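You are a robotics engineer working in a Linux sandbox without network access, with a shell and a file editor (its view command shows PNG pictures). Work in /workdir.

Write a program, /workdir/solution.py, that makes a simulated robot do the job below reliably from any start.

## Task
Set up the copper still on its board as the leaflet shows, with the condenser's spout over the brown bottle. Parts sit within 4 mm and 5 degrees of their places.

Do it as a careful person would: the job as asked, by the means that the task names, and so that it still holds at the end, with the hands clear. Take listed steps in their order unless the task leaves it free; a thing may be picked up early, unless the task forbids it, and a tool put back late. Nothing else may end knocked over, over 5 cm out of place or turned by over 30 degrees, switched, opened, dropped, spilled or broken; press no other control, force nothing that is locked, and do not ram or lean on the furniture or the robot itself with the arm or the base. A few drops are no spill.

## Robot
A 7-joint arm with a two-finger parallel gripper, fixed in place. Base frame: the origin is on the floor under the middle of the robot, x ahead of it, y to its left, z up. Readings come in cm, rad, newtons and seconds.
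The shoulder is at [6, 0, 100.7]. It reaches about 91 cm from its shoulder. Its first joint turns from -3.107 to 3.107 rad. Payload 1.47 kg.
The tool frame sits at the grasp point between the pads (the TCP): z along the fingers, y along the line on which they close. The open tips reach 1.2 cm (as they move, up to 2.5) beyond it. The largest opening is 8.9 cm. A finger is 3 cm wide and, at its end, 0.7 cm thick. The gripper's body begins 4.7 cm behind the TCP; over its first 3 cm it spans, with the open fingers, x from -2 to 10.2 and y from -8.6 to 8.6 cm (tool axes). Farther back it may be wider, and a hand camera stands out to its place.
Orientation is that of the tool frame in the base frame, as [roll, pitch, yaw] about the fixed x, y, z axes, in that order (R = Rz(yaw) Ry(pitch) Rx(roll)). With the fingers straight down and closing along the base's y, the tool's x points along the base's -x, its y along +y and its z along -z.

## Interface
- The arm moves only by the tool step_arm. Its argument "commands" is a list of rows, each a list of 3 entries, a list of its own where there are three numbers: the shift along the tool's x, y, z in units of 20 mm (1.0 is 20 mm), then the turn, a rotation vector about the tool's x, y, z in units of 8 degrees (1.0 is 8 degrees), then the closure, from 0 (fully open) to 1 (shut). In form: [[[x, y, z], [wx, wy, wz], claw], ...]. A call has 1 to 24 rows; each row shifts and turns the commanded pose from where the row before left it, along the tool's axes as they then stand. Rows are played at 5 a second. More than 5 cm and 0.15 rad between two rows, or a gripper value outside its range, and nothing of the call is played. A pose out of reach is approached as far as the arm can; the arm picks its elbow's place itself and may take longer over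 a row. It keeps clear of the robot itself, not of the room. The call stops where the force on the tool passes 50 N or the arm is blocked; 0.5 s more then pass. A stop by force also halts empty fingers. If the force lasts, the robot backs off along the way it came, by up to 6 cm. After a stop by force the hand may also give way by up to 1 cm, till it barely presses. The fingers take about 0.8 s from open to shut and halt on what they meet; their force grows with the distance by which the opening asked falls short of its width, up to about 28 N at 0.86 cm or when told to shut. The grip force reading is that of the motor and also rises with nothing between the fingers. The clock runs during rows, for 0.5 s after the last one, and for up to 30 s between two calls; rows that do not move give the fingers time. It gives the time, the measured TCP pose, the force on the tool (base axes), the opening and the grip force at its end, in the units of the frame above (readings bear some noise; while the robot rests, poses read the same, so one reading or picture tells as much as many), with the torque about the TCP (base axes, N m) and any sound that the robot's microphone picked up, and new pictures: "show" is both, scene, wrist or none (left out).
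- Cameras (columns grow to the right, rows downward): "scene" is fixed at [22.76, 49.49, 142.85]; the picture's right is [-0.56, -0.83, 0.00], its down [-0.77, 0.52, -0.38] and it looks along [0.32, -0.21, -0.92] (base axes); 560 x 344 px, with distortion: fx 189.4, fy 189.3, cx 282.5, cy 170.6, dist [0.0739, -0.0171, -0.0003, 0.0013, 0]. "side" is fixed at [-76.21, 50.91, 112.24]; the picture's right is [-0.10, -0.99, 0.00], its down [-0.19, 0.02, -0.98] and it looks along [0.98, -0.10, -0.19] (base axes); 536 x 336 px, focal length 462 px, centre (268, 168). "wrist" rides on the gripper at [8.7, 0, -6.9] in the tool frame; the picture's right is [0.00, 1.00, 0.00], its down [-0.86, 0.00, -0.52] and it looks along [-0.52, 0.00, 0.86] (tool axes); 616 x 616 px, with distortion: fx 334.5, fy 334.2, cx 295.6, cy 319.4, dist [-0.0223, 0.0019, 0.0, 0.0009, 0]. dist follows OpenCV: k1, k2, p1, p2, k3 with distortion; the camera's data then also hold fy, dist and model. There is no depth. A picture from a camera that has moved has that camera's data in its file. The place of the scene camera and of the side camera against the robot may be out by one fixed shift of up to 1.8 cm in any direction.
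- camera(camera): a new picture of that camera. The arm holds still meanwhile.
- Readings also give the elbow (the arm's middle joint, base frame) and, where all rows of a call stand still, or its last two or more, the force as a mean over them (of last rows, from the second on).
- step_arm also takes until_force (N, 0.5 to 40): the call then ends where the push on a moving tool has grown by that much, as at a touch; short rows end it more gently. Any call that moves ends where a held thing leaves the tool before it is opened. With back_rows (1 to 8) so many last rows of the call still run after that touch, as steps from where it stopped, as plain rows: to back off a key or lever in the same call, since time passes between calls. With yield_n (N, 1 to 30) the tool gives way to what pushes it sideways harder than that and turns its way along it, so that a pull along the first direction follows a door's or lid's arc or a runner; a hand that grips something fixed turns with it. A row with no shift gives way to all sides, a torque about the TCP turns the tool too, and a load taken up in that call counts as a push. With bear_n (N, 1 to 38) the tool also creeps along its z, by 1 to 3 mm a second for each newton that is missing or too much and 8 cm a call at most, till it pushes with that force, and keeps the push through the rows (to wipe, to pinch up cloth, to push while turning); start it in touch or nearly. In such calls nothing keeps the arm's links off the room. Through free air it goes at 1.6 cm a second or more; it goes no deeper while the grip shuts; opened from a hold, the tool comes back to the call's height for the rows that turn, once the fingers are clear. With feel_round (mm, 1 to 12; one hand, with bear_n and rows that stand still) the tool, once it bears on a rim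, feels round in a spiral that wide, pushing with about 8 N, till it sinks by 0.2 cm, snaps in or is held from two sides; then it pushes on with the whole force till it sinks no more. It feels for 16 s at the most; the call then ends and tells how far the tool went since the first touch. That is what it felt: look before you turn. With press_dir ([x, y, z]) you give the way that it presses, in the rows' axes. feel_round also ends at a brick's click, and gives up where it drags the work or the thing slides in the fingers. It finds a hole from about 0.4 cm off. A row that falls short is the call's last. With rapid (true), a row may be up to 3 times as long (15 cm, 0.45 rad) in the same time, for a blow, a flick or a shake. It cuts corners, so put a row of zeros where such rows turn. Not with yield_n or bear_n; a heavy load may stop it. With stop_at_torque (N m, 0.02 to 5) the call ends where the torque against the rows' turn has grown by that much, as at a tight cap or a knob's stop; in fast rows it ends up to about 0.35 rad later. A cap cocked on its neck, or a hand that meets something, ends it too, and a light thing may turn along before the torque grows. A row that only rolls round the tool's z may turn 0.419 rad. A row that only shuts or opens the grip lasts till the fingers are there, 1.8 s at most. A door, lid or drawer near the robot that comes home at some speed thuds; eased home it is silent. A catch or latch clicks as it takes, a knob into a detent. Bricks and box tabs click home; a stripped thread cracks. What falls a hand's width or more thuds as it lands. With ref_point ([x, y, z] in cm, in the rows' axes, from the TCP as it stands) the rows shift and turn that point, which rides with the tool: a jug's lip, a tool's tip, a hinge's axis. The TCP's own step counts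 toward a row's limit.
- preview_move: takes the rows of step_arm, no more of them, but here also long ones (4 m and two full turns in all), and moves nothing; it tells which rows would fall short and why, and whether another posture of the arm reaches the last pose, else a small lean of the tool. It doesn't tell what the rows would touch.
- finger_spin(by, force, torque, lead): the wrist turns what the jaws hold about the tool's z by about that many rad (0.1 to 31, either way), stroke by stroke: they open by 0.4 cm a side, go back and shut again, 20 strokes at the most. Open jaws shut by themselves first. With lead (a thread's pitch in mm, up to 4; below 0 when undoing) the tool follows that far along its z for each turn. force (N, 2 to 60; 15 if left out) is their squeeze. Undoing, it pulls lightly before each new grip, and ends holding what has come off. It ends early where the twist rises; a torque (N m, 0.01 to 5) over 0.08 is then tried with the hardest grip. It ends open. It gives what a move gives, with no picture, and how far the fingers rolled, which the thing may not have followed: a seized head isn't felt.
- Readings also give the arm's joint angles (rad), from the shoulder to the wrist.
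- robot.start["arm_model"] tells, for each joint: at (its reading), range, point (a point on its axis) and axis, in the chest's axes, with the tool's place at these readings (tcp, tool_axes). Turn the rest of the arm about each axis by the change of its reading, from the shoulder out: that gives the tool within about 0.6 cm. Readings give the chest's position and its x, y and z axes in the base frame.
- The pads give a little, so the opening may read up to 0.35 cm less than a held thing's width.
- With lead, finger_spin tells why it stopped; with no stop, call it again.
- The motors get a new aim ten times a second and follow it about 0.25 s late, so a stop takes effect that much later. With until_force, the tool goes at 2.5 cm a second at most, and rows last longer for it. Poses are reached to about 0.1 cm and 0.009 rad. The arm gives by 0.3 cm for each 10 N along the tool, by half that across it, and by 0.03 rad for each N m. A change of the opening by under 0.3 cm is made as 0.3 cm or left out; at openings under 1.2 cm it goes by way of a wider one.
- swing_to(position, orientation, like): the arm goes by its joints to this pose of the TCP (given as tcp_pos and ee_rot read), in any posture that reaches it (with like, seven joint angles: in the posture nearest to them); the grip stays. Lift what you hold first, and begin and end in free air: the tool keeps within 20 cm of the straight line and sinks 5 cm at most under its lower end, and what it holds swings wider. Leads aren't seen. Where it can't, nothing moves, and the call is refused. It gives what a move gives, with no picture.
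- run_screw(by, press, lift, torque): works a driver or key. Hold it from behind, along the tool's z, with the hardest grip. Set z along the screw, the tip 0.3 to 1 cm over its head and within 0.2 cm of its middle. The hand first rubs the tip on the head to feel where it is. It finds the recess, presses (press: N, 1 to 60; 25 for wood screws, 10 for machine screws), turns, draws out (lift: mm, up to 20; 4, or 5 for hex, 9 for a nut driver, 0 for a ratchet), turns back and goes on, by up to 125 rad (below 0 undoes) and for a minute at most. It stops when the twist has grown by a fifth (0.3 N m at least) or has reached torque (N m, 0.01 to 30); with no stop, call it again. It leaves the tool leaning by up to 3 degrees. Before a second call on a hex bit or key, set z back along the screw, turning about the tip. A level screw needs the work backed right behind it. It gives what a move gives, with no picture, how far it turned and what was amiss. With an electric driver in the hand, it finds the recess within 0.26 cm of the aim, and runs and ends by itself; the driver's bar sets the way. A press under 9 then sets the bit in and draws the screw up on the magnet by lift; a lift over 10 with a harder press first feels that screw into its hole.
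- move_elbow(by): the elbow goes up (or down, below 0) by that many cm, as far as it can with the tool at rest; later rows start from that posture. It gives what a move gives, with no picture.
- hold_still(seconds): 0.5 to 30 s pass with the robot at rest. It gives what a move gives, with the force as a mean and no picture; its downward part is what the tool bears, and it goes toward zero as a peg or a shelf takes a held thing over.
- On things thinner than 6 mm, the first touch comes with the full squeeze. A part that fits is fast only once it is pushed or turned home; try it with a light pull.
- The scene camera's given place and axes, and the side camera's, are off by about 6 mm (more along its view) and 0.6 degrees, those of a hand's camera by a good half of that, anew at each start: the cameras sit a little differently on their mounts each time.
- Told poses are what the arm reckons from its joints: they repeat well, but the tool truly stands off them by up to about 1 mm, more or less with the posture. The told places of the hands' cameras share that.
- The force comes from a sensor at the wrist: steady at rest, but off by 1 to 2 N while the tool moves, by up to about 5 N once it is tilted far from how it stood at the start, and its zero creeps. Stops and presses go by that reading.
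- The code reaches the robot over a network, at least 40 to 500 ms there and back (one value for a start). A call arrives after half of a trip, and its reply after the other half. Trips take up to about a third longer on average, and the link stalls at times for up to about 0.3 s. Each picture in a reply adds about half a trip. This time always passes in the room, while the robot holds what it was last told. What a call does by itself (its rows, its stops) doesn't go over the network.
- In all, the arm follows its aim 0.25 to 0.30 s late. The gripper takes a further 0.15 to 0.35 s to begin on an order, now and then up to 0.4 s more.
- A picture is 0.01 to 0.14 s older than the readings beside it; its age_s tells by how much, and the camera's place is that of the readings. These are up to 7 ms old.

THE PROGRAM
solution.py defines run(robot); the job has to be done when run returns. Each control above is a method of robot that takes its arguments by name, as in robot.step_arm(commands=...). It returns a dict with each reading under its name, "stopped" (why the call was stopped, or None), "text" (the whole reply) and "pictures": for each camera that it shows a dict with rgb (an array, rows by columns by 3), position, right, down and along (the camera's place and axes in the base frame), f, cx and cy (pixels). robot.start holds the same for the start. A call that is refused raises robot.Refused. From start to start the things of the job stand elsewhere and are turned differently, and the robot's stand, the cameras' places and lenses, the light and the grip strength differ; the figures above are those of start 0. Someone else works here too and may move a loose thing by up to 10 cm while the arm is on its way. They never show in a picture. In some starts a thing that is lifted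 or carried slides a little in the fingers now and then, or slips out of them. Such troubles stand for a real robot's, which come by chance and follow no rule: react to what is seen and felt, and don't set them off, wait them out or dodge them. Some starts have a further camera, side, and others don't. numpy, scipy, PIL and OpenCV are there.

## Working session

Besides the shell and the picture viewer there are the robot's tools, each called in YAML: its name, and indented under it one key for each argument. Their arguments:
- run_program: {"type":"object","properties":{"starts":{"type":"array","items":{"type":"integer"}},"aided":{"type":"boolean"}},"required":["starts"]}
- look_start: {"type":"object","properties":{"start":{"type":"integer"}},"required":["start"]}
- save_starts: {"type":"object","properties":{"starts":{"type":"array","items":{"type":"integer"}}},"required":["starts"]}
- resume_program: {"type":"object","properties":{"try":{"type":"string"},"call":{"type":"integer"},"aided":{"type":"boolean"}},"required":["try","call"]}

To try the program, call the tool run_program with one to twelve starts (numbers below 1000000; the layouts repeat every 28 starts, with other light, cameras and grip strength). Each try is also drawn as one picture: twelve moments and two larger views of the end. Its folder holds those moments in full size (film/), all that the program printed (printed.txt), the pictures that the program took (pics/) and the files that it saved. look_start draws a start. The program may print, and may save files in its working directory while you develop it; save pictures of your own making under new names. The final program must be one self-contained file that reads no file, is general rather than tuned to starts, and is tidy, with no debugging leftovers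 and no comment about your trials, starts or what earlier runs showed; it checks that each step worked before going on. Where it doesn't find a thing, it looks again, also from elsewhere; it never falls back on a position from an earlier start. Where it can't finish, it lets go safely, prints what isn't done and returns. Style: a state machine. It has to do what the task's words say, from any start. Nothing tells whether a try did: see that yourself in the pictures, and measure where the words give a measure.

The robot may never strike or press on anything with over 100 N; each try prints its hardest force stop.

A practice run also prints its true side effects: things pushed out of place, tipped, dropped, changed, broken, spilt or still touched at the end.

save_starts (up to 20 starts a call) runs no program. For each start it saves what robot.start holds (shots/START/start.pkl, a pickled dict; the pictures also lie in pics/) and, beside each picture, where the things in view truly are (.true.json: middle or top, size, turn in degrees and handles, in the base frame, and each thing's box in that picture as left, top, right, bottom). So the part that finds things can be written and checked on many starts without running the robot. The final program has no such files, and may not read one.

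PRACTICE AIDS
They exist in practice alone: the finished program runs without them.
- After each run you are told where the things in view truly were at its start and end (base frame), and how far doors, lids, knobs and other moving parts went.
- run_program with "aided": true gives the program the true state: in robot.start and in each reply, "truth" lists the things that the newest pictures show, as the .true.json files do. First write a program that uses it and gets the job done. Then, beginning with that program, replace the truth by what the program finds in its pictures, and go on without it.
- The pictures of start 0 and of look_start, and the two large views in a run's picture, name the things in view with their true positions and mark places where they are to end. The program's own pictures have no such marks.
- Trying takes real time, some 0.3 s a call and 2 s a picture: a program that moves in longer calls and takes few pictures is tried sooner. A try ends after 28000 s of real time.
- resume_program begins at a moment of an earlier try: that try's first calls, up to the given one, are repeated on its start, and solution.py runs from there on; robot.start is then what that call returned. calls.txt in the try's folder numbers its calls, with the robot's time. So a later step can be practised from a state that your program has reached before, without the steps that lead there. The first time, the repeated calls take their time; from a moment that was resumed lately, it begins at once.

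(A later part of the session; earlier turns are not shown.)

```bash
cd /workdir; cat src/55_bench.py src/60_arm.py
```

```text
# ---------------------------------------------------------------------------
# What is known of the table
# ---------------------------------------------------------------------------

# How far a fit may shift along, and turn about, x, y and z.
STANDING = (0.5, 0.5, 0, 0, 0, 0)
STANDING_KEYED = (0.5, 0.5, 0, 0, 0, 0.08)
PERCHED = (0.3, 0.3, 0.3, 0, 0, 0.03)
TUMBLED = (0.5, 0.5, 0.5, 0.15, 0.15, 0.15)
IN_HAND = (0.1, 0.03, 0.1, 0.003, 0.02, 0.003)
UNMOVED = (0.03, 0.03, 0.03, 0, 0, 0)
# How well a fit has to match the pictures.
SURE, LIKELY, DOUBTFUL = 0.38, 0.28, 0.2
OUTLINED = 0.24  # by its edges alone, as in deep shade
PLAY = 0.12  # how far a part may be set off the middle of its base


def fit_board(rough, views):
    turned = [Thing(BOARD, pose) for pose in spun(rough.pose, np.arange(-7.5, 8, 1.5))]
    fits = [refine(board, views, (1, 1, 0.7, 0, 0, 0.04)) for board in slide(turned, views, (), (1.4, 1.4, 1.8))[:4]]
    return max(fits, key=lambda board: match(board, views))


def find_board(views, height, around):
    """The board's pose, or None. It stands at about that height or, if things on the table misled, lower."""
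    evidence = Evidence(views, Pose(around * [1, 1, 0] + vec(-60, -60, height - 4.5)), (120, 120, 16), 0.9)
    boards = [fit_board(board, views) for rise in (0, 4.5) for board in evidence.standing(BOARD, rise, 60, 3)]
    best = max(boards, key=lambda board: match(board, views), default=None)
    return fit_board(best, views).pose if best and match(best, views) > SURE else None


def clarity(fit, views, others):
    return edge_match(fit, views, others)[0] * np.sqrt(colour_match(fit, views, others))


def support(fit, views, others):
    """How much of the pictures a fit accounts for; for telling fits of the same thing apart."""
    length = sum(len(visible_contour(view, fit, others)[0]) for view in views)
    return length * max(edge_match(fit, views, others)[0] - 0.05, 0) * np.sqrt(colour_match(fit, views, others))


def slid(thing, view, downs, others, loose):
    """The best fit of a thing in the fingers that may have slid one of the ways down; if loose, swung too."""
    hand = view.tool
    pivot, turns = hand(UP * finger_reach(view.width)), rad([-10, -5, 0, 5, 10] if loose else [0])
    swung = [thing.pose.turned(rotation(hand.R[:, 1] * turn), pivot) for turn in turns]
    fits = []
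    for down, far in itertools.product(downs, np.arange(0, 1.9, 0.3)):
        rough = [Thing(thing.shape, pose.shifted(far * down)) for pose in swung]
        best = slide(rough, [view], others, (0.5 if loose else 0.2, 0, 0.2), hand.R)[0]
        fits.append(refine(best, [view], IN_HAND, others, hand.R))
    return max(fits, key=lambda fit: clarity(fit, [view], others))


def shown(fit, views, others):
    """Whether the views bear out a fit of a thing that is expected there."""
    return match(fit, views, others) > DOUBTFUL or edge_match(fit, views, others)[0] > OUTLINED


def at_rest(fit, lean, views, others):
    """The fit tipped to that lean, and fitted anew."""
    axis = unit(fit.pose.axis * [1, 1, 0]) * np.sin(lean) + UP * np.cos(lean)
    tipped = Thing(fit.shape, fit.pose.turned(turn_onto(fit.pose.axis, axis), fit.centre))
    return snap(tipped, views, PERCHED, others, (0.6, 0.6, 0.3))


def settle(rough, views, others, table):
    """The best fit that comes of rough guesses at one place; in case of doubt, one that stands or lies squarely."""
    def worth(fit):
        return support(fit, views, others) * (not fit.sinks_into(table))

    others = [other for other in others if other.distance(rough[0].centre, 20.0) < 20]
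    views = best_views(rough[0], views, others, 6)
    rough = sorted(slide(rough, views[:3], others, (0.9, 0.9, 0.9)), key=lambda thing: thing.sinks_into(table - 0.3))
    fit = max((refine(refine(thing, views, TUMBLED, others), views, TUMBLED, others) for thing in rough[:6]), key=worth)
    if not fit.fallen:
        standing = at_rest(fit, 0.0, views, others)
        return fit if worth(fit) > 1.1 * worth(standing) else standing
    for lean in (lying_lean(fit.shape), np.pi):
        if abs(lean - fit.pose.lean) < FALLEN:
            lying = at_rest(fit, lean, views, others)
            if clarity(fit, views, others) < 1.1 * clarity(lying, views, others):
                return lying.lifted_onto(table)
    return fit.lifted_onto(table)


def grounded(shape, R):
    """The pose in which the shape, turned that way, rests over the origin."""
    return Pose(-R @ shape.centre * [1, 1, 0] - UP * (shape.skin @ R[2]).min(), R)


def spout_match(pose, views, others):
    return match(Thing(SPOUT, pose), views, [Thing(CUP_BODY, pose), *others])


def with_spout(poses, views, others):
    """The cup at that one of the poses, which differ in their turn, at which its spout matches the views best."""
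    hiding = [Thing(CUP_BODY, poses[0]), *others]
    poses = sorted(poses, key=lambda pose: -colour_match(Thing(SPOUT, pose), views, hiding))[:20]
    return Thing(CUP, max(poses, key=lambda pose: spout_match(pose, views, others)))


def oriented(pose, views, others):
    """The cup at that pose, but turned or upended if its spout shows elsewhere: its body looks alike either way."""
    best = Thing(CUP, pose)
    for way_up in (pose, pose @ from_below(CUP.height)):
        cup = with_spout(spun(way_up, np.arange(0, 360, 3)), views, others)
        if spout_match(cup.pose, views, others) > 1.3 * spout_match(best.pose, views, others) + 0.03:
            best = cup
    return best


class Bench:
    """The board, what stands round it, and the parts whose places are known."""

    def __init__(self, frame):
        self.things = {}
        self.fixed = set(FITTINGS)  # what is in its place for good
        self.shaken = {"thermometer"}  # parts that may not stand upright
        self.cluttered = True  # whether unknown things may stand on the table
        self.set_board(frame)
        self.set_leaflet(frame @ LEAFLET_PLACE)

    def set_board(self, frame):
        self.frame, self.table = frame, frame.p[2]
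        self.things.update({name: Thing(shape, frame @ Pose(at)) for name, (shape, at) in FITTINGS.items()})

    def set_leaflet(self, pose):
        self.things.update(leaflet=Thing(LEAFLET, pose), foot=Thing(LEAFLET_FOOT, Pose.upright(pose.p, pose.yaw)))

    def others(self, *names):
        return [thing for name, thing in self.things.items() if name not in names]

    def obstacles(self, *names):
        ground = CLUTTER if self.cluttered else TABLE
        return self.others(*names) + [Thing(ground, self.frame), Thing(SURROUNDINGS, self.frame)]

    def missing(self):
        return [part for part in PARTS.values() if part.name not in self.things]

    def loose(self):
        return [name for name in PARTS if name not in self.fixed]

    def bases(self, part):
        return ("head", "coil") if part.shape is PIPE else (part.base,)

    def place(self, part):
        """Where the part belongs, given where its base stands."""
        base = self.things[part.base].pose
        if part.shape is PIPE:
            head, coil = (self.things[name].pose(UP * self.things[name].shape.height) for name in self.bases(part))
            yaw = np.arctan2(*(coil - head)[1::-1])
            middle = (head + coil) / 2 * [1, 1, 0] + UP * (base.p[2] + part.seat)
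            return Pose.upright(middle - level(yaw, PIPE_SPAN / 2), yaw)
        if part.shape is DIAL:
            return Pose.upright(base(WELL + UP * part.seat))
        root, foot = part.base, base(UP * part.seat)
        while root in PARTS:
            root = PARTS[root].base
        off = (self.things[root].pose.p - foot) * [1, 1, 0]  # the play in each joint serves to keep the stack plumb
        return Pose.upright(foot + unit(off) * min(norm(off), PLAY), self.frame.yaw - np.pi / 2)

    def in_place(self, part, leeway=rad(4)):
        pose, place = self.things[part.name].pose, self.place(part)
        off, turn = pose.p - place.p, abs(wrap(pose.yaw - place.yaw)) * part.shape.keyed
        return norm(off[:2]) < 0.55 and abs(off[2]) < 0.4 and pose.lean < rad(5) and turn < leeway

    def burden(self, name):
        """The part that stands on that one, or None."""
        return next((part.name for part in PARTS.values()
                     if part.base == name and part.name in self.things and self.in_place(part)), None)

    def with_part(self, name, pose):
        bench = copy.copy(self)
        bench.things = {**self.things, name: Thing(PARTS[name].shape, pose)}
        return bench

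    def with_placed(self, names):
        """The bench as it will be with these parts in their places."""
        return reduce(lambda bench, name: bench.with_part(name, bench.place(PARTS[name])), names, self)

    def at_turn_of(self, name):
        return self.with_placed(self.loose()[:self.loose().index(name)])

    def free_spots(self, part, robot):
        """Points on the table where the part can wait without being in the way, the best first."""
        spots = self.frame(list(itertools.product(np.arange(-17, 14, 2.5), np.arange(-31, 32, 2.5), [0])))
        above = spots[:, None] + UP * vec(1.5, 5, 9, 15, 23)[:, None]
        around = [thing for name, thing in self.things.items() if name != part.name or not thing.fallen]
        around += self.with_placed(PARTS).others() + [Thing(SURROUNDINGS, self.frame)]
        gaps = np.array([thing.distance(above, 18.0).min(1) for thing in around])
        to_edge = np.abs(self.frame.local(spots)[:, None, :2] - TABLE.bounds.box[:, :2]).min((1, 2))
        room = np.minimum(gaps.min(0), np.minimum(to_edge + 5, 13))
        spare = np.min([gap - 5 * thing.fallen for thing, gap in zip(around, gaps)], 0)  # a fallen part needs more room
        order = np.argsort(0.15 * np.abs(norm((spots - robot)[:, :2]) - 52) - np.minimum(room, spare))
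        return [spots[i] for i in order if room[i] > norm(part.shape.skin - part.shape.centre).max() + 0.5]

    def stands(self, part, robot):
        """Poses in which the part can wait upright."""
        if part.name in RACKED:
            return [self.things["rack"].pose @ pose for pose in RACKED[part.name]]
        return [Pose(spot) for spot in self.free_spots(part, robot)[:13:4]]

    def shifts(self, part, pose, robot):
        """Poses in which the part can wait the same way up as now."""
        return [Pose.upright(spot, turn) @ grounded(part.shape, pose.R)
                for spot in self.free_spots(part, robot)[:13:4] for turn in rad([0, 50, -50])]

    def berths(self, part, pose, robot):
        """Poses in which the part, now at that pose, can wait on its side; first those crosswise to the robot."""
        lying = grounded(part.shape, rotation(vec(np.copysign(lying_lean(part.shape), pose.R[2, 1]), 0, 0)))
        spots = self.free_spots(part, robot)[:13:4]
        return [Pose.upright(spot, np.arctan2(*(robot - spot)[1::-1]) - np.arctan2(*lying.axis[1::-1]) + turn) @ lying
                for turns in rad([[-90, 90, -130], [-45, 45, 0]]) for spot in spots for turn in turns]

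    def measure_fixtures(self, views):
        """Find the board anew, and the leaflet behind it."""
        self.set_board(find_board(views, self.table, self.frame.p) or self.frame)
        self.set_leaflet(snap(Thing(LEAFLET, self.frame @ LEAFLET_PLACE), views, (0.5, 0.5, 0, 0, 0, 0.03),
                              [Thing(BOARD, self.frame)], span=(3, 7, 0), turns=rad(np.arange(-5, 6))).pose)

    def refitted(self, name, views):
        """The known thing fitted to new views, or None if they don't show it near its place."""
        thing, others = self.things[name], self.others(name)
        slack = TUMBLED if not thing.upright else STANDING_KEYED if thing.shape.keyed else STANDING
        fit = snap(thing, views, slack, others, (0.5, 0.5, 0))
        if fit.shape is CUP:
            fit = refine(with_spout(spun(fit.pose, np.arange(-12, 13, 1.5)), views, others), views, slack, others)
        return fit.lifted_onto(self.table) if shown(fit, views, others) else None

    def relocated(self, name, views):
        """As refitted, for views from several sides and a part that may have come to rest askew or on something."""
        thing, others = self.things[name], self.others(name)
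        turns = [np.zeros(3)] + [level(way, lean) for way in rad(np.arange(0, 360, 45)) for lean in rad([10, 20])]
        rough = [Thing(thing.shape, thing.pose.turned(rotation(thing.pose.R @ turn), thing.centre)) for turn in turns]
        fit, plain = settle(rough, views, others, self.table), self.refitted(name, views)
        if plain and support(fit, views, others) < 1.1 * support(plain, views, others):
            fit = plain
        if not shown(fit, views, others):
            return None
        return oriented(fit.pose, views, others) if fit.shape is CUP else fit

    def gone(self, names, views):
        """Those of the things that one of the views should show, but that the views don't show."""
        def lacks(name):
            shares = [share_in_sight(self.things[name], view, self.others(name)) for view in views]
            showing = [view for view, share in zip(views, shares) if share > 0.3]
            return max(shares, default=0) > 0.7 and not self.refitted(name, showing)

        return [name for name in names if name in self.things and lacks(name)]

    def standing_guesses(self, part, evidence, views):
        """Fits of an upright part where the evidence is best, and at its place."""
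        known, shape = self.others(), CUP_BODY if part.shape is CUP else part.shape
        if shape is PIPE:
            fits = [snap(thing, views, STANDING_KEYED, self.hiding(thing), turns=rad([-3, 0, 3]))
                    for thing in evidence.standing(PIPE, -RACK.bounds.box[0, 2], 60, 3)]
        else:
            rough = evidence.standing(shape, 0, 1, 6)
            rough += [thing for thing in evidence.standing(shape, PLANK.height, 1, 6)
                      if self.things["plank"].distance(thing.pose.p, 1.0) < 0.3]
            fits = [snap(thing, views, STANDING, known) for thing in rough]
        if all(name in self.fixed for name in self.bases(part)):
            fits.append(snap(Thing(shape, self.place(part)), views, STANDING, known, span=(0.3, 0.3, 0)))
        return fits

    def any_guesses(self, part, evidence, views):
        """Fits of a part that may also lie, lean or rest on something; one for each place."""
        others, found = self.others(), []
        fits = [(1.0, settle(rough, views, others, self.table))
                for rough in evidence.tumbled(CUP_BODY if part.shape is CUP else part.shape, 3)]
        fits += [(1.1, fit) for fit in self.standing_guesses(part, evidence, views)]
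        for _, fit in sorted(fits, key=lambda each: -each[0] * support(each[1], views, self.hiding(each[1]))):
            if all(norm(fit.centre - other.centre) > 2.5 for other in found):
                found.append(fit)
        return found

    def hiding(self, guess):
        """What may hide a guess from view."""
        return self.others() + [Thing(RACK, guess.pose)] * (guess.shape is PIPE and "rack" not in self.things)

    def evidence(self, views, near):
        """What the views show besides the known things, all over the table or near a point."""
        low, high = TABLE.bounds.box[:, :2] + [[0.5], [-0.5]]
        if near is not None:
            middle = np.clip(self.frame.local(near)[:2], low, high)
            low, high = np.maximum(low, middle - 11), np.minimum(high, middle + 11)
        views = [view.without(*self.others("plank", "big ring", "small ring")) for view in views]
        return Evidence(views, self.frame @ Pose((*low, 0)), (*(high - low), 12.5), 0.6)

    def taken(self, thing):
        """Whether a loose part is known to stand at the thing's place."""
        return any(name in PARTS and name not in self.fixed and other.shape is not STOVE
                   and norm((thing.centre - other.centre)[:2]) < 2.2 for name, other in self.things.items())

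    def overlaps(self, thing):
        skin = thing.pose(thing.shape.skin)
        return (self.taken(thing) or thing.sinks_into(self.table)
                or any(np.mean(other.distance(skin, 0.0) < -0.3) > 0.15 for other in self.others()))

    def accept(self, part, thing, views):
        if thing.shape is STOVE and thing.pose.lean > rad(135):  # it looks the same either way up
            thing = Thing(STOVE, thing.pose @ from_below(STOVE.height))
        if thing.shape is CUP_BODY:
            thing = oriented(thing.pose, views, self.others())
        self.things[part.name] = thing
        if part.shape is PIPE and "rack" not in self.things:
            self.things["rack"] = Thing(RACK, thing.pose)

    def search(self, views, needed=SURE, near=None):
        """Look for the missing parts, first standing, then fallen. Returns the doubtful finds, the best first."""
        options = []
        for last in (False, False, True):
            parts = [part for part in self.missing() if last or part.name not in self.shaken]
            evidence = self.evidence(views, near) if parts else None
            guesses = self.any_guesses if last else self.standing_guesses
            options = [(match(thing, views, self.hiding(thing)), part, thing)
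                       for part in parts for thing in guesses(part, evidence, views)]
            options.sort(key=lambda option: -option[0])
            for score, part, thing in options:
                if score > needed and part.name not in self.things and not self.overlaps(thing):
                    self.accept(part, thing, views)
        return [(part, thing) for score, part, thing in options
                if score > DOUBTFUL and part.name not in self.things and not self.overlaps(thing)]


# ---------------------------------------------------------------------------
# The arm
# ---------------------------------------------------------------------------

FINGERS_DOWN = np.diag([1.0, -1.0, -1.0])


def hand_pose(point, heading, tilt=0.0, roll=0.0):
    """The camera's side of the hand faces heading, and the fingers lean that way by tilt."""
    return Pose(point, rotation(UP * heading) @ rotation(vec(0, -tilt, 0)) @ rotation(vec(roll, 0, 0)) @ FINGERS_DOWN)


def hand_angles(pose):
    """Heading, tilt and roll of a hand pose."""
    R = pose.R
    return vec(np.arctan2(R[1, 0], R[0, 0]), np.arcsin(np.clip(R[2, 0], -1, 1)), np.arctan2(-R[2, 1], -R[2, 2]))


def hand_balls(width):
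    """The hand as balls (x, y, z, radius) in the tool frame; the fingers' corners have no radius."""
    half, tip = width / 2, finger_reach(width)
    balls = [(9.35, 0, -8.0, 2.1), (6.8, 0, -9.6, 1.6), (-3.8, 0, -9.8, 2.0), (-3.8, 0, -12.6, 2.0)]
    balls += [(x, y, z, 1.15) for x in (-1.2, 1.2) for y in (-3.7, -1.25, 1.25, 3.7) for z in (-5.7, -7.4)]
    balls += [(*level(angle, 3.4)[:2], -9.7, 1.8) for angle in rad(np.arange(0, 360, 36))]
    balls += [(0, 0, z, 5.2) for z in (-13, -16, -19, -22, -25)]
    base, knuckle, body = vec(half + 0.6, tip - 4.4), vec(4.1 + 0.8 * half, -4 - 0.5 * half), vec(3.2, -8.5)
    links = [base, (2 * base + knuckle) / 3, (base + 2 * knuckle) / 3, knuckle, (knuckle + body) / 2]
    for side in (-1, 1):
        balls += [(x, side * (half + y), tip - z, 0) for x in (-1.5, -0.5, 0.5, 1.5)
                  for y, z in ((0, 0), (0.7, 0), (0, 1.1), (1.3, 1.1), (0, 2.3), (1.4, 2.3), (0, 3.5), (1.55, 3.5))]
        balls += [(x, side * y, z, 1.2) for x in (-0.8, 0.8) for y, z in links]
    return np.array(balls)


class Kinematics:
    """The arm's joints, with the elbow kept straight above the line to the wrist."""

    MOVING = [0, 1, 3, 4, 5, 6]
    LINK_RADIUS = 6.0

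    def __init__(self, start):
        model = start["arm_model"]
        chest = Pose(start["chest position"], np.array(start["chest axes"]).T)
        self.at, self.range = np.array(model["at"]), np.array(model["range"])
        self.points = chest(model["point"])
        self.axes = unit(np.array(model["axis"]) @ chest.R.T)
        self.tool = chest @ Pose(model["tcp"], np.array(model["tool_axes"]).T)
        self.shoulder = self.points[1]
        self.stretch = norm(self.points[3] - self.shoulder) + norm(self.points[5] - self.points[3])

    def azimuth(self, point):
        return np.arctan2(point[..., 1] - self.shoulder[1], point[..., 0] - self.shoulder[0])

    def around(self, azimuth, radius, height):
        return self.shoulder * [1, 1, 0] + level(azimuth, radius) + UP * height

    def forward(self, joints):
        """For rows of joint angles: the TCP, the tool's axes, and each joint's point and axis."""
        R, p = np.tile(np.eye(3), (len(joints), 1, 1)), np.zeros((len(joints), 3))
        points, axes = [], []
        for point, axis, angle in zip(self.points, self.axes, (joints - self.at).T):
            points.append(R @ point + p)
            axes.append(R @ axis)
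            K = np.cross(np.eye(3), axis)
            R = R @ (np.eye(3) + np.sin(angle)[:, None, None] * K + (1 - np.cos(angle))[:, None, None] * (K @ K))
            p = points[-1] - R @ point
        return R @ self.tool.p + p, R @ self.tool.R, np.stack(points, 1), np.stack(axes, 1)

    def solve(self, places, frames):
        """Joint angles for tool poses, how much reach (cm) each has to spare, and points along the forearm."""
        joints = np.tile(vec(0, 0.3, 0, 1.8, 0, 1.3, 0), (len(places), 1))
        joints[:, 0] = self.azimuth(places - 25 * frames[:, :, 2])
        joints[:, 6] = wrap(joints[:, 0] - np.arctan2(frames[:, 0, 1], -frames[:, 1, 1]))
        for _ in range(14):
            p, R, points, axes = self.forward(joints)
            miss = np.c_[places - p, 20 * Rotation.from_matrix(frames @ R.transpose(0, 2, 1)).as_rotvec()]
            if norm(miss).max() < 0.02:
                break
            J = np.concatenate([np.cross(axes, p[:, None] - points), 20 * axes], 2)[:, self.MOVING]
            step = np.linalg.solve(J @ J.transpose(0, 2, 1) + np.eye(6), J @ miss[..., None])[..., 0]
            joints[:, self.MOVING] += step * np.minimum(1, 0.5 / np.abs(step).max(1, initial=1e-9))[:, None]
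        joints[:, 6] = wrap(joints[:, 6])
        spare = np.minimum.reduce([
            self.stretch - norm(points[:, 5] - self.shoulder) - 0.7,
            20 * (np.minimum(joints - self.range[:, 0], self.range[:, 1] - joints).min(1) - 0.2),
            20 * (joints[:, 5] - 0.15),
            20 * (1.4 - np.abs(joints[:, 4]))])
        forearm = points[:, 5, None] - np.arange(0, 31, 5)[:, None] * axes[:, 4, None]
        return joints, np.where(norm(miss) < 0.1, spare, -1.0), forearm

    def posture(self, pose):
        return self.solve(pose.p[None], pose.R[None])[0][0]

    def turning(self, a, b):
        """The change of the hand's angles from a to b, the way round that the last joint allows."""
        start, end, bearing = hand_angles(a), hand_angles(b), self.azimuth(np.array([a.p, b.p]))
        change = wrap(end - start)
        if abs(change[0]) > 0.3:
            change[0] = wrap(end[0] - bearing[1]) + wrap(bearing[1] - bearing[0]) - wrap(start[0] - bearing[0])
        return change

    def between(self, a, b, spacing=2.0, turn=0.12, eased=False):
        """Poses on the straight way from a to b."""
        start, change = hand_angles(a), self.turning(a, b)
        count = int(np.ceil(max(norm(b.p - a.p) / spacing, norm(change) / turn, 1e-6)))
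        pace = np.ones(count)
        if eased:
            pace = np.minimum(np.minimum(np.arange(count + 2) + 1, np.arange(count + 2, 0, -1)), 3.0)
        return [hand_pose(a.p + s * (b.p - a.p), *(start + s * change)) for s in np.cumsum(pace) / pace.sum()]


class Arm:
    """Sends moves to the robot and keeps its last readings."""

    def __init__(self, robot):
        self.robot, self.kin, self.mount = robot, Kinematics(robot.start), Mount()
        self.opening = OPEN
        self.aim = None  # the commanded pose, from which the next row counts
        self.read(robot.start)

    def read(self, reply):
        """Take in a reply; False if the robot stopped short."""
        self.pose = Pose(reply["tcp_pos"], Rotation.from_euler("xyz", reply["ee_rot"]).as_matrix())
        self.width, self.joints = reply["grip_width"], vec(*reply["joint angles"])
        self.force = norm(vec(*reply["wrist_force"]))
        stopped = reply["stopped"] or "out of reach" in reply["text"]
        if stopped or not self.aim or not self.pose.near(self.aim, 1.5, 0.1):
            self.aim = self.pose
            return False
        return True

    def follow(self, poses, **options):
        """Go through the poses; False if the robot stopped short."""
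        claw = float(np.clip(1 - self.opening / OPEN, 0, 1))
        for first in range(0, len(poses), 24):
            rows = []
            for pose in poses[first:first + 24]:
                step = self.aim.inverse() @ pose
                rows.append([(step.p / 2).tolist(), (Rotation.from_matrix(step.R).as_rotvec() / rad(8)).tolist(), claw])
                self.aim = pose
            if not self.read(self.robot.step_arm(commands=rows, **options)):
                return False
        return True

    def travel(self, goal, spacing=3.5):
        """Go straight to a pose in free air; False if the hand stopped short or met something."""
        poses = [self.aim] + self.kin.between(self.aim, goal, spacing, 0.13, eased=True)
        if not self.follow(poses[1:]):
            return False
        if self.force > 8:
            self.follow(poses[-2:-7:-1])
            return False
        self.aim = self.pose  # rows count from one another, so errors would add up
        return self.pose.near(goal, 0.4, 0.03) or self.follow(self.kin.between(self.aim, goal, 0.4, 0.02))

    def creep(self, goal, spacing, force):
        """Go straight and slowly; False if the hand met something."""
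        poses = self.kin.between(self.aim, goal, spacing, 0.02) + [goal]
        for end in range(len(poses) % 24 or 24, len(poses) + 1, 24):
            if not self.follow(poses[max(end - 24, 0):end], until_force=force):
                return False
            if norm(self.pose.p - self.aim.p) > 0.25 + spacing:  # a touch too light to end the call
                self.follow([self.pose])
                return False
        return True

    def swing(self, pose):
        """Go to a pose in free air by the joints, ending with the elbow up."""
        try:
            reply = self.robot.swing_to(position=pose.p.tolist(), like=self.kin.posture(pose).tolist(),
                                        orientation=Rotation.from_matrix(pose.R).as_euler("xyz").tolist())
        except self.robot.Refused:
            return False
        self.aim = pose
        return self.read(reply)

    def grip(self, opening):
        self.opening = float(np.clip(opening, 0, OPEN))
        return self.follow([self.aim])

    def look(self):
        picture = self.robot.camera(camera="wrist")["pictures"]["wrist"]
        return View(picture, self.pose, self.width, self.mount)
```

```bash
cd /workdir; cat src/70_plan.py src/75_grips.py
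```

```text
# ---------------------------------------------------------------------------
# Planning
# ---------------------------------------------------------------------------

ROOMY = 3.0
CAMERA = Pose((8.7, 0, -6.9), [[0, -0.857, -0.516], [1, 0, 0], [0, -0.516, 0.857]])


def stacked(poses):
    return np.array([pose.p for pose in poses]), np.array([pose.R for pose in poses])


def backed(hand, by, slant=0.0):
    """The hand drawn back along its fingers, or at a slant to them in the plane of the pads."""
    return hand.shifted(-by * hand.R @ vec(np.sin(slant), 0, np.cos(slant)))


def clearance(points, radii, obstacles):
    """For each obstacle and each row of balls, the least gap between them, ROOMY at the most."""
    gaps = np.full((len(obstacles), *points.shape[:2]), ROOMY)
    for thing, own in zip(obstacles, gaps):
        local = thing.pose.local(points)
        near = thing.shape.bounds.distance(local) - radii < ROOMY
        if near.any():
            size = np.broadcast_to(radii, near.shape)[near]
            own[near] = thing.shape.distance(local[near], ROOMY + size.max()) - size
    return np.minimum(gaps.min(2), ROOMY)


class Planner:
    """Finds poses and ways for the hand, given as balls with what it holds, among obstacles."""

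    def __init__(self, kin, balls, obstacles):
        self.kin, self.balls, self.obstacles = kin, balls, obstacles

    def gaps(self, poses):
        places, frames = stacked(poses)
        points = places[:, None] + self.balls[:, :3] @ frames.transpose(0, 2, 1)
        return clearance(points, self.balls[:, 3], self.obstacles)

    def assess(self, poses, reserve=0.0):
        """For each pose: the gap to each obstacle (-inf if out of reach), and how awkward the posture is."""
        joints, spare, forearm = self.kin.solve(*stacked(poses))
        gaps, able = np.full((len(self.obstacles), len(poses)), -np.inf), np.flatnonzero(spare > reserve)
        if len(able):
            gaps[:, able] = np.minimum(self.gaps([poses[i] for i in able]),
                                       clearance(forearm[able], np.array(self.kin.LINK_RADIUS), self.obstacles))
        return gaps, np.maximum(1 - spare / 4, 0) + (joints[:, 6] / 2.2) ** 4 + joints[:, 4] ** 2

    def rate(self, poses, reserve=0.0):
        """For each pose: the least gap, and a cost for tight gaps and awkward postures."""
        gaps, awkward = self.assess(poses, reserve)
        return gaps.min(0), awkward + 3 * np.sum(np.maximum(1 - gaps / 2, 0) ** 3, 0)

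    def may_swing(self, joints, pose):
        """Whether the hand stays clear, and much as it points, while the joints go to their proper posture."""
        poses = [Pose(*each) for each in zip(*self.kin.forward(np.linspace(joints, self.kin.posture(pose), 12))[:2])]
        return self.gaps(poses).min() > 2.5 and max(angle_between(each.axis, pose.axis) for each in poses) < rad(30)

    def effort(self, a, b):
        return np.hypot(norm(b.p - a.p), 20 * norm(self.kin.turning(a, b))) + 4

    def side_exits(self, pose):
        """Where the way straight up is tight: the roomiest poses to the side, and those above them."""
        if self.gaps([pose.shifted(UP * rise) for rise in (4, 8, 12)]).min() >= 2:
            return []
        shifts = [level(way, far) + UP * 1.5 for way in rad(np.arange(0, 360, 30)) for far in (4, 8)]
        shifts = [shift for shift in shifts
                  if self.gaps([pose.shifted(share * shift) for share in (0.33, 0.67, 1)]).min() > 0.4]
        shifts.sort(key=lambda shift: self.rate([pose.shifted(shift + UP * rise) for rise in (0, 4, 8, 12)])[1].sum())
        return [pose.shifted(shift + UP * rise) for shift in shifts[:4] for rise in (0, 6, 12)]

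    def crossroads(self, ends):
        """Poses above the ends, and drawn in toward the robot, through which a way may lead."""
        poses = []
        for end, other in (ends, ends[::-1]):
            poses += self.side_exits(end)
            azimuth, radius = self.kin.azimuth(end.p), norm((end.p - self.kin.shoulder)[:2])
            heights = [h for h in self.kin.shoulder[2] + np.arange(-14, 17, 5) if h > end.p[2] + 2]
            poses += [backed(end, by) for by in (4, 8, 14)] + [end.shifted(UP * by) for by in (3, 7)]
            for height, drawn in itertools.product([end.p[2]] + heights, (0, 7, 16)):
                if radius - drawn > 33 or (drawn == 0 and height > end.p[2]):
                    point = self.kin.around(azimuth, radius - drawn, height)
                    poses += [Pose(point, end.R), Pose(point, other.R), hand_pose(point, azimuth, rad(15))]
        return poses

    def route(self, start, goal, margin, height):
        """The stops of a short way from start to goal that keeps the margin and, mostly, that height; or None."""
        nodes = [start, goal] + self.crossroads([start, goal])
        gaps = self.rate(nodes)[0]
        if gaps[1] < 0:
            return None
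        nodes = nodes[:2] + [node for node, gap in zip(nodes[2:], gaps[2:]) if gap >= margin]
        low = [(node(self.balls[:, :3])[:, 2] - self.balls[:, 3]).min() < height for node in nodes]
        costs = np.zeros((len(nodes), len(nodes)))
        for (i, a), (j, b) in itertools.combinations(enumerate(nodes), 2):
            costs[i, j] = self.effort(a, b) + 3 * norm((b.p - a.p)[:2]) * (low[i] or low[j])
        tight = [(end.p, gap - 0.2) for end, gap in zip(nodes, np.maximum(gaps[:2], -15))]
        floor, checked = np.minimum(self.assess([start, goal])[0].min(1, keepdims=True) - 0.2, 0.3), set()
        for _ in range(400):
            before = dijkstra(costs, directed=False, indices=1, return_predecessors=True)[1]
            if before[0] < 0:
                break
            way = [0]
            while way[-1] != 1:
                way.append(before[way[-1]])
            for i, j in zip(way, way[1:]):
                if (i, j) not in checked:
                    poses = self.kin.between(nodes[i], nodes[j], 1.5)
                    needed = [min(margin, *(gap + 0.15 * norm(pose.p - p) for p, gap in tight)) for pose in poses]
                    if (self.assess(poses)[0] < np.maximum(needed, floor)).any():
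                        costs[i, j] = costs[j, i] = 0
                        break
                    checked.add((i, j))
            else:
                return [nodes[i] for i in way[1:]]
        return None

    def vantages(self, target, distance, heading, tilt):
        """Hand poses that show the target from about that distance, the nearest to these angles first."""
        poses, costs = [], []
        for turn, lean, scale, above in itertools.product(
                rad(np.arange(-100, 101, 20)), rad(np.arange(-15, 61, 15)), (0.85, 1, 1.2), rad([-5, 10, 25])):
            hand = hand_pose(target, heading + turn, lean)
            camera = hand @ CAMERA
            poses.append(hand.shifted(target - camera(scale * distance * vec(0, -np.sin(above), np.cos(above)))))
            costs.append(turn ** 2 + 2 * (lean - tilt) ** 2 + 8 * (scale - 1) ** 2 + 3 * (above - rad(10)) ** 2)
        gaps, awkward = self.rate(poses, 0.5)
        return [poses[i] for i in np.argsort(np.array(costs) + 0.3 * awkward) if gaps[i] >= 2.5]

    def hover(self, pose, least):
        """The pose raised by least or more, till it is clear of everything."""
        poses = [pose.shifted(UP * (least + more)) for more in np.arange(0, 6.1, 0.5)]
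        gaps = np.minimum(self.rate(poses)[0], 1.8)
        return poses[int(np.argmax(gaps > gaps.max() - 0.1))]


# ---------------------------------------------------------------------------
# Choosing a grip
# ---------------------------------------------------------------------------

HEADINGS = rad(np.arange(0, 360, 10))
USUAL_TILTS = rad([0, 10, 20, 30])
ALL_TILTS = rad([-90, -80, -70, -60, -52, -45, -38, -30, -23, -15, 0, 10, 20, 30, 40, 50, 55, 60, 70, 80, 90])
SLANTS = rad([0, -25, 25])
STANDOFF = 6.0
EASY, HARD = 2.5, 7.0  # costs


@dataclass(eq=False)
class Pinch:
    """How the pads lie on a hold: tilted against its axis, with their leading corner past it by depth."""
    hold: Hold
    tilt: float
    depth: float
    rise: float  # that corner's height over the hold's low end

    @staticmethod
    def choices(hold, tilt, lying):
        """The deepest pinch and, for a lying part, shallow ones that stay above the table."""
        sin, cos, steep = abs(np.sin(tilt)), max(np.cos(tilt), 1e-6), abs(tilt) / rad(45)
        full = (1.5 + 1.4 * min(steep, 1)) * cos + np.clip(1.3 * steep - 1.3, 0, 0.9) * sin
        depths = [depth for depth in hold.width / 2 + vec(0.5, 0.15, -0.14, -0.36) if 0.3 < depth < full - 0.2]
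        return [Pinch(hold, tilt, full, 3 * sin)] + [Pinch(hold, tilt, depth, sin * min(depth / cos, 3))
                                                     for depth in depths * lying]

    @cached_property
    def hand(self):
        """The hand's pose in the hold's frame, with the camera on the side of x."""
        side = np.copysign(1, self.tilt)
        corner = hand_pose((side * self.depth, 0, self.hold.low + self.rise), 0, self.tilt)
        return corner @ Pose((-1.5 * side, 0, -finger_reach(self.hold.width)))

    @cached_property
    def contact(self):
        """The length of the line along which a pad bears."""
        line = self.hand.local(np.linspace(UP * self.hold.low, UP * self.hold.high, 40))
        on_pad = (np.abs(line[:, 0]) < 1.5) & (line[:, 2] < finger_reach(self.hold.width))
        return on_pad.mean() * (self.hold.high - self.hold.low)


@dataclass(eq=False)
class Grip:
    pinch: Pinch
    heading: float  # about the hold's axis or, if that is flat, about the part's

    @property
    def hold(self):
        return self.pinch.hold

    @property
    def frame(self):
        turn = Pose.upright((0, 0, 0), self.heading)
        return turn @ self.hold.frame if self.hold.flat else self.hold.frame @ turn

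    @cached_property
    def hand(self):
        """The hand's pose in the part's frame."""
        return self.frame @ self.pinch.hand


@cache
def grips_on(hold, tilt, lying):
    return [Grip(pinch, heading) for pinch in Pinch.choices(hold, tilt, lying) for heading in HEADINGS]


@dataclass
class Handling:
    """A way to move a part: by which grip, and to which pose."""
    part: Part
    grip: Grip
    goal: Pose
    cost: float


def level_enough(hand):
    """Whether the fingers point somewhat down and close along a nearly level line."""
    return (np.abs(hand_angles(hand)[1:]) < rad([76, 20])).all()


class GripFinder:
    """Finds grips on a part among obstacles. It shuns hand poses at which the fingers didn't get hold."""

    def __init__(self, kin, part, obstacles, misses=()):
        self.kin, self.part, self.obstacles, self.misses = kin, part, obstacles, misses

    def descents(self, hands, hold, pose):
        """For hand poses at the part: the cost of coming in and working the fingers, and the slant to come in at."""
        def add(costs, width, back, slant, least):
            able = np.flatnonzero(np.isfinite(costs))
            poses, balls = [backed(hands[i], back, slant) for i in able], hand_balls(width)
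            if poses:
                gaps, cost = Planner(self.kin, balls, self.obstacles).rate(poses, 0.5)
                own = Planner(self.kin, balls, [Thing(self.part.shape, pose)]).gaps(poses)[0]
                free = (gaps >= least) & (own > (-0.25 if width == hold.width else 0.05))
                costs[able] += np.where(free, cost / 3, np.inf)
            return costs

        there = add(add(np.zeros(len(hands)), hold.opening, 0, 0, 0.1), hold.width, 0, 0, 0.05)
        ways = []
        for slant in SLANTS:
            costs = np.where(ways[0] < there + 0.2, np.inf, there + 0.2) if ways else there.copy()
            ways.append(add(add(costs, hold.opening, STANDOFF / 2, slant, 0.2), hold.opening, STANDOFF, slant, 0.4))
        return np.min(ways, 0), SLANTS[np.argmin(ways, 0)]

    def demerit(self, grip, hand):
        """What speaks against a grip, apart from the room round it."""
        (_, tilt, roll), rank = hand_angles(hand), self.part.holds.index(grip.hold)
        crosswise = self.part.shape is PIPE and rank == 0 and np.cos(grip.heading) ** 2
        return (0.3 * min(rank, 3) + 0.5 * (tilt / rad(45) - 0.35) ** 2 + (roll / rad(12)) ** 2 + 2 * crosswise
                + 0.5 * max(1.2 - grip.pinch.contact, 0) + 3 * max(0.9 - grip.pinch.depth, 0)
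                + 3 * sum(hand.near(miss, 2, rad(14)) for miss in self.misses))

    def usable(self, grips, pose):
        """Those of the grips by which the hand can take, or leave, the part at that pose, with their costs."""
        found = {}
        for hold in self.part.holds:
            hands = {grip: pose @ grip.hand for grip in grips if grip.hold is hold}
            hands = {grip: hand for grip, hand in hands.items() if level_enough(hand)}
            for (grip, hand), cost in zip(hands.items(), self.descents(list(hands.values()), hold, pose)[0]):
                if np.isfinite(cost):
                    found[grip] = cost + self.demerit(grip, hand)
        return found

    def best_handling(self, pose, places, keyed):
        """The best way to take the part at pose and to leave it at one of the places, or None.

        Unless keyed, it may end turned about its own axis."""
        best = None
        for holds, tilts in ((self.part.holds[:1], USUAL_TILTS), (self.part.holds, ALL_TILTS)):
            grips = [grip for hold in holds for tilt in ([0.0] if hold.flat else tilts)
                     for grip in grips_on(hold, tilt, bool(pose.lean > FALLEN) and not hold.flat)]
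            taken = self.usable(grips, pose)
            pinches = {grip.pinch for grip in taken}
            grips = taken if keyed else [grip for grip in grips if grip.pinch in pinches]
            for place in places if taken else ():
                for (a, taking), (b, leaving) in itertools.product(taken.items(), self.usable(grips, place).items()):
                    if a is b or (a.pinch is b.pinch and not keyed):
                        turn = angle_between(pose.R @ a.hand.R[:, 1], place.R @ b.hand.R[:, 1])
                        cost = taking + leaving + 0.1 * turn
                        if not best or cost < best.cost:
                            best = Handling(self.part, a, place @ b.hand @ a.hand.inverse(), cost)
                if best and best.cost < EASY:
                    return best
        return best


def laden_balls(width, held):
    """The hand's balls, and points on the thing that it holds (given in the tool frame)."""
    skin = held.pose(held.shape.skin)
    skin = skin[np.unique(np.round(skin / 1.2), axis=0, return_index=True)[1]]
    return np.vstack([hand_balls(width), np.c_[skin, np.zeros(len(skin))]])
```

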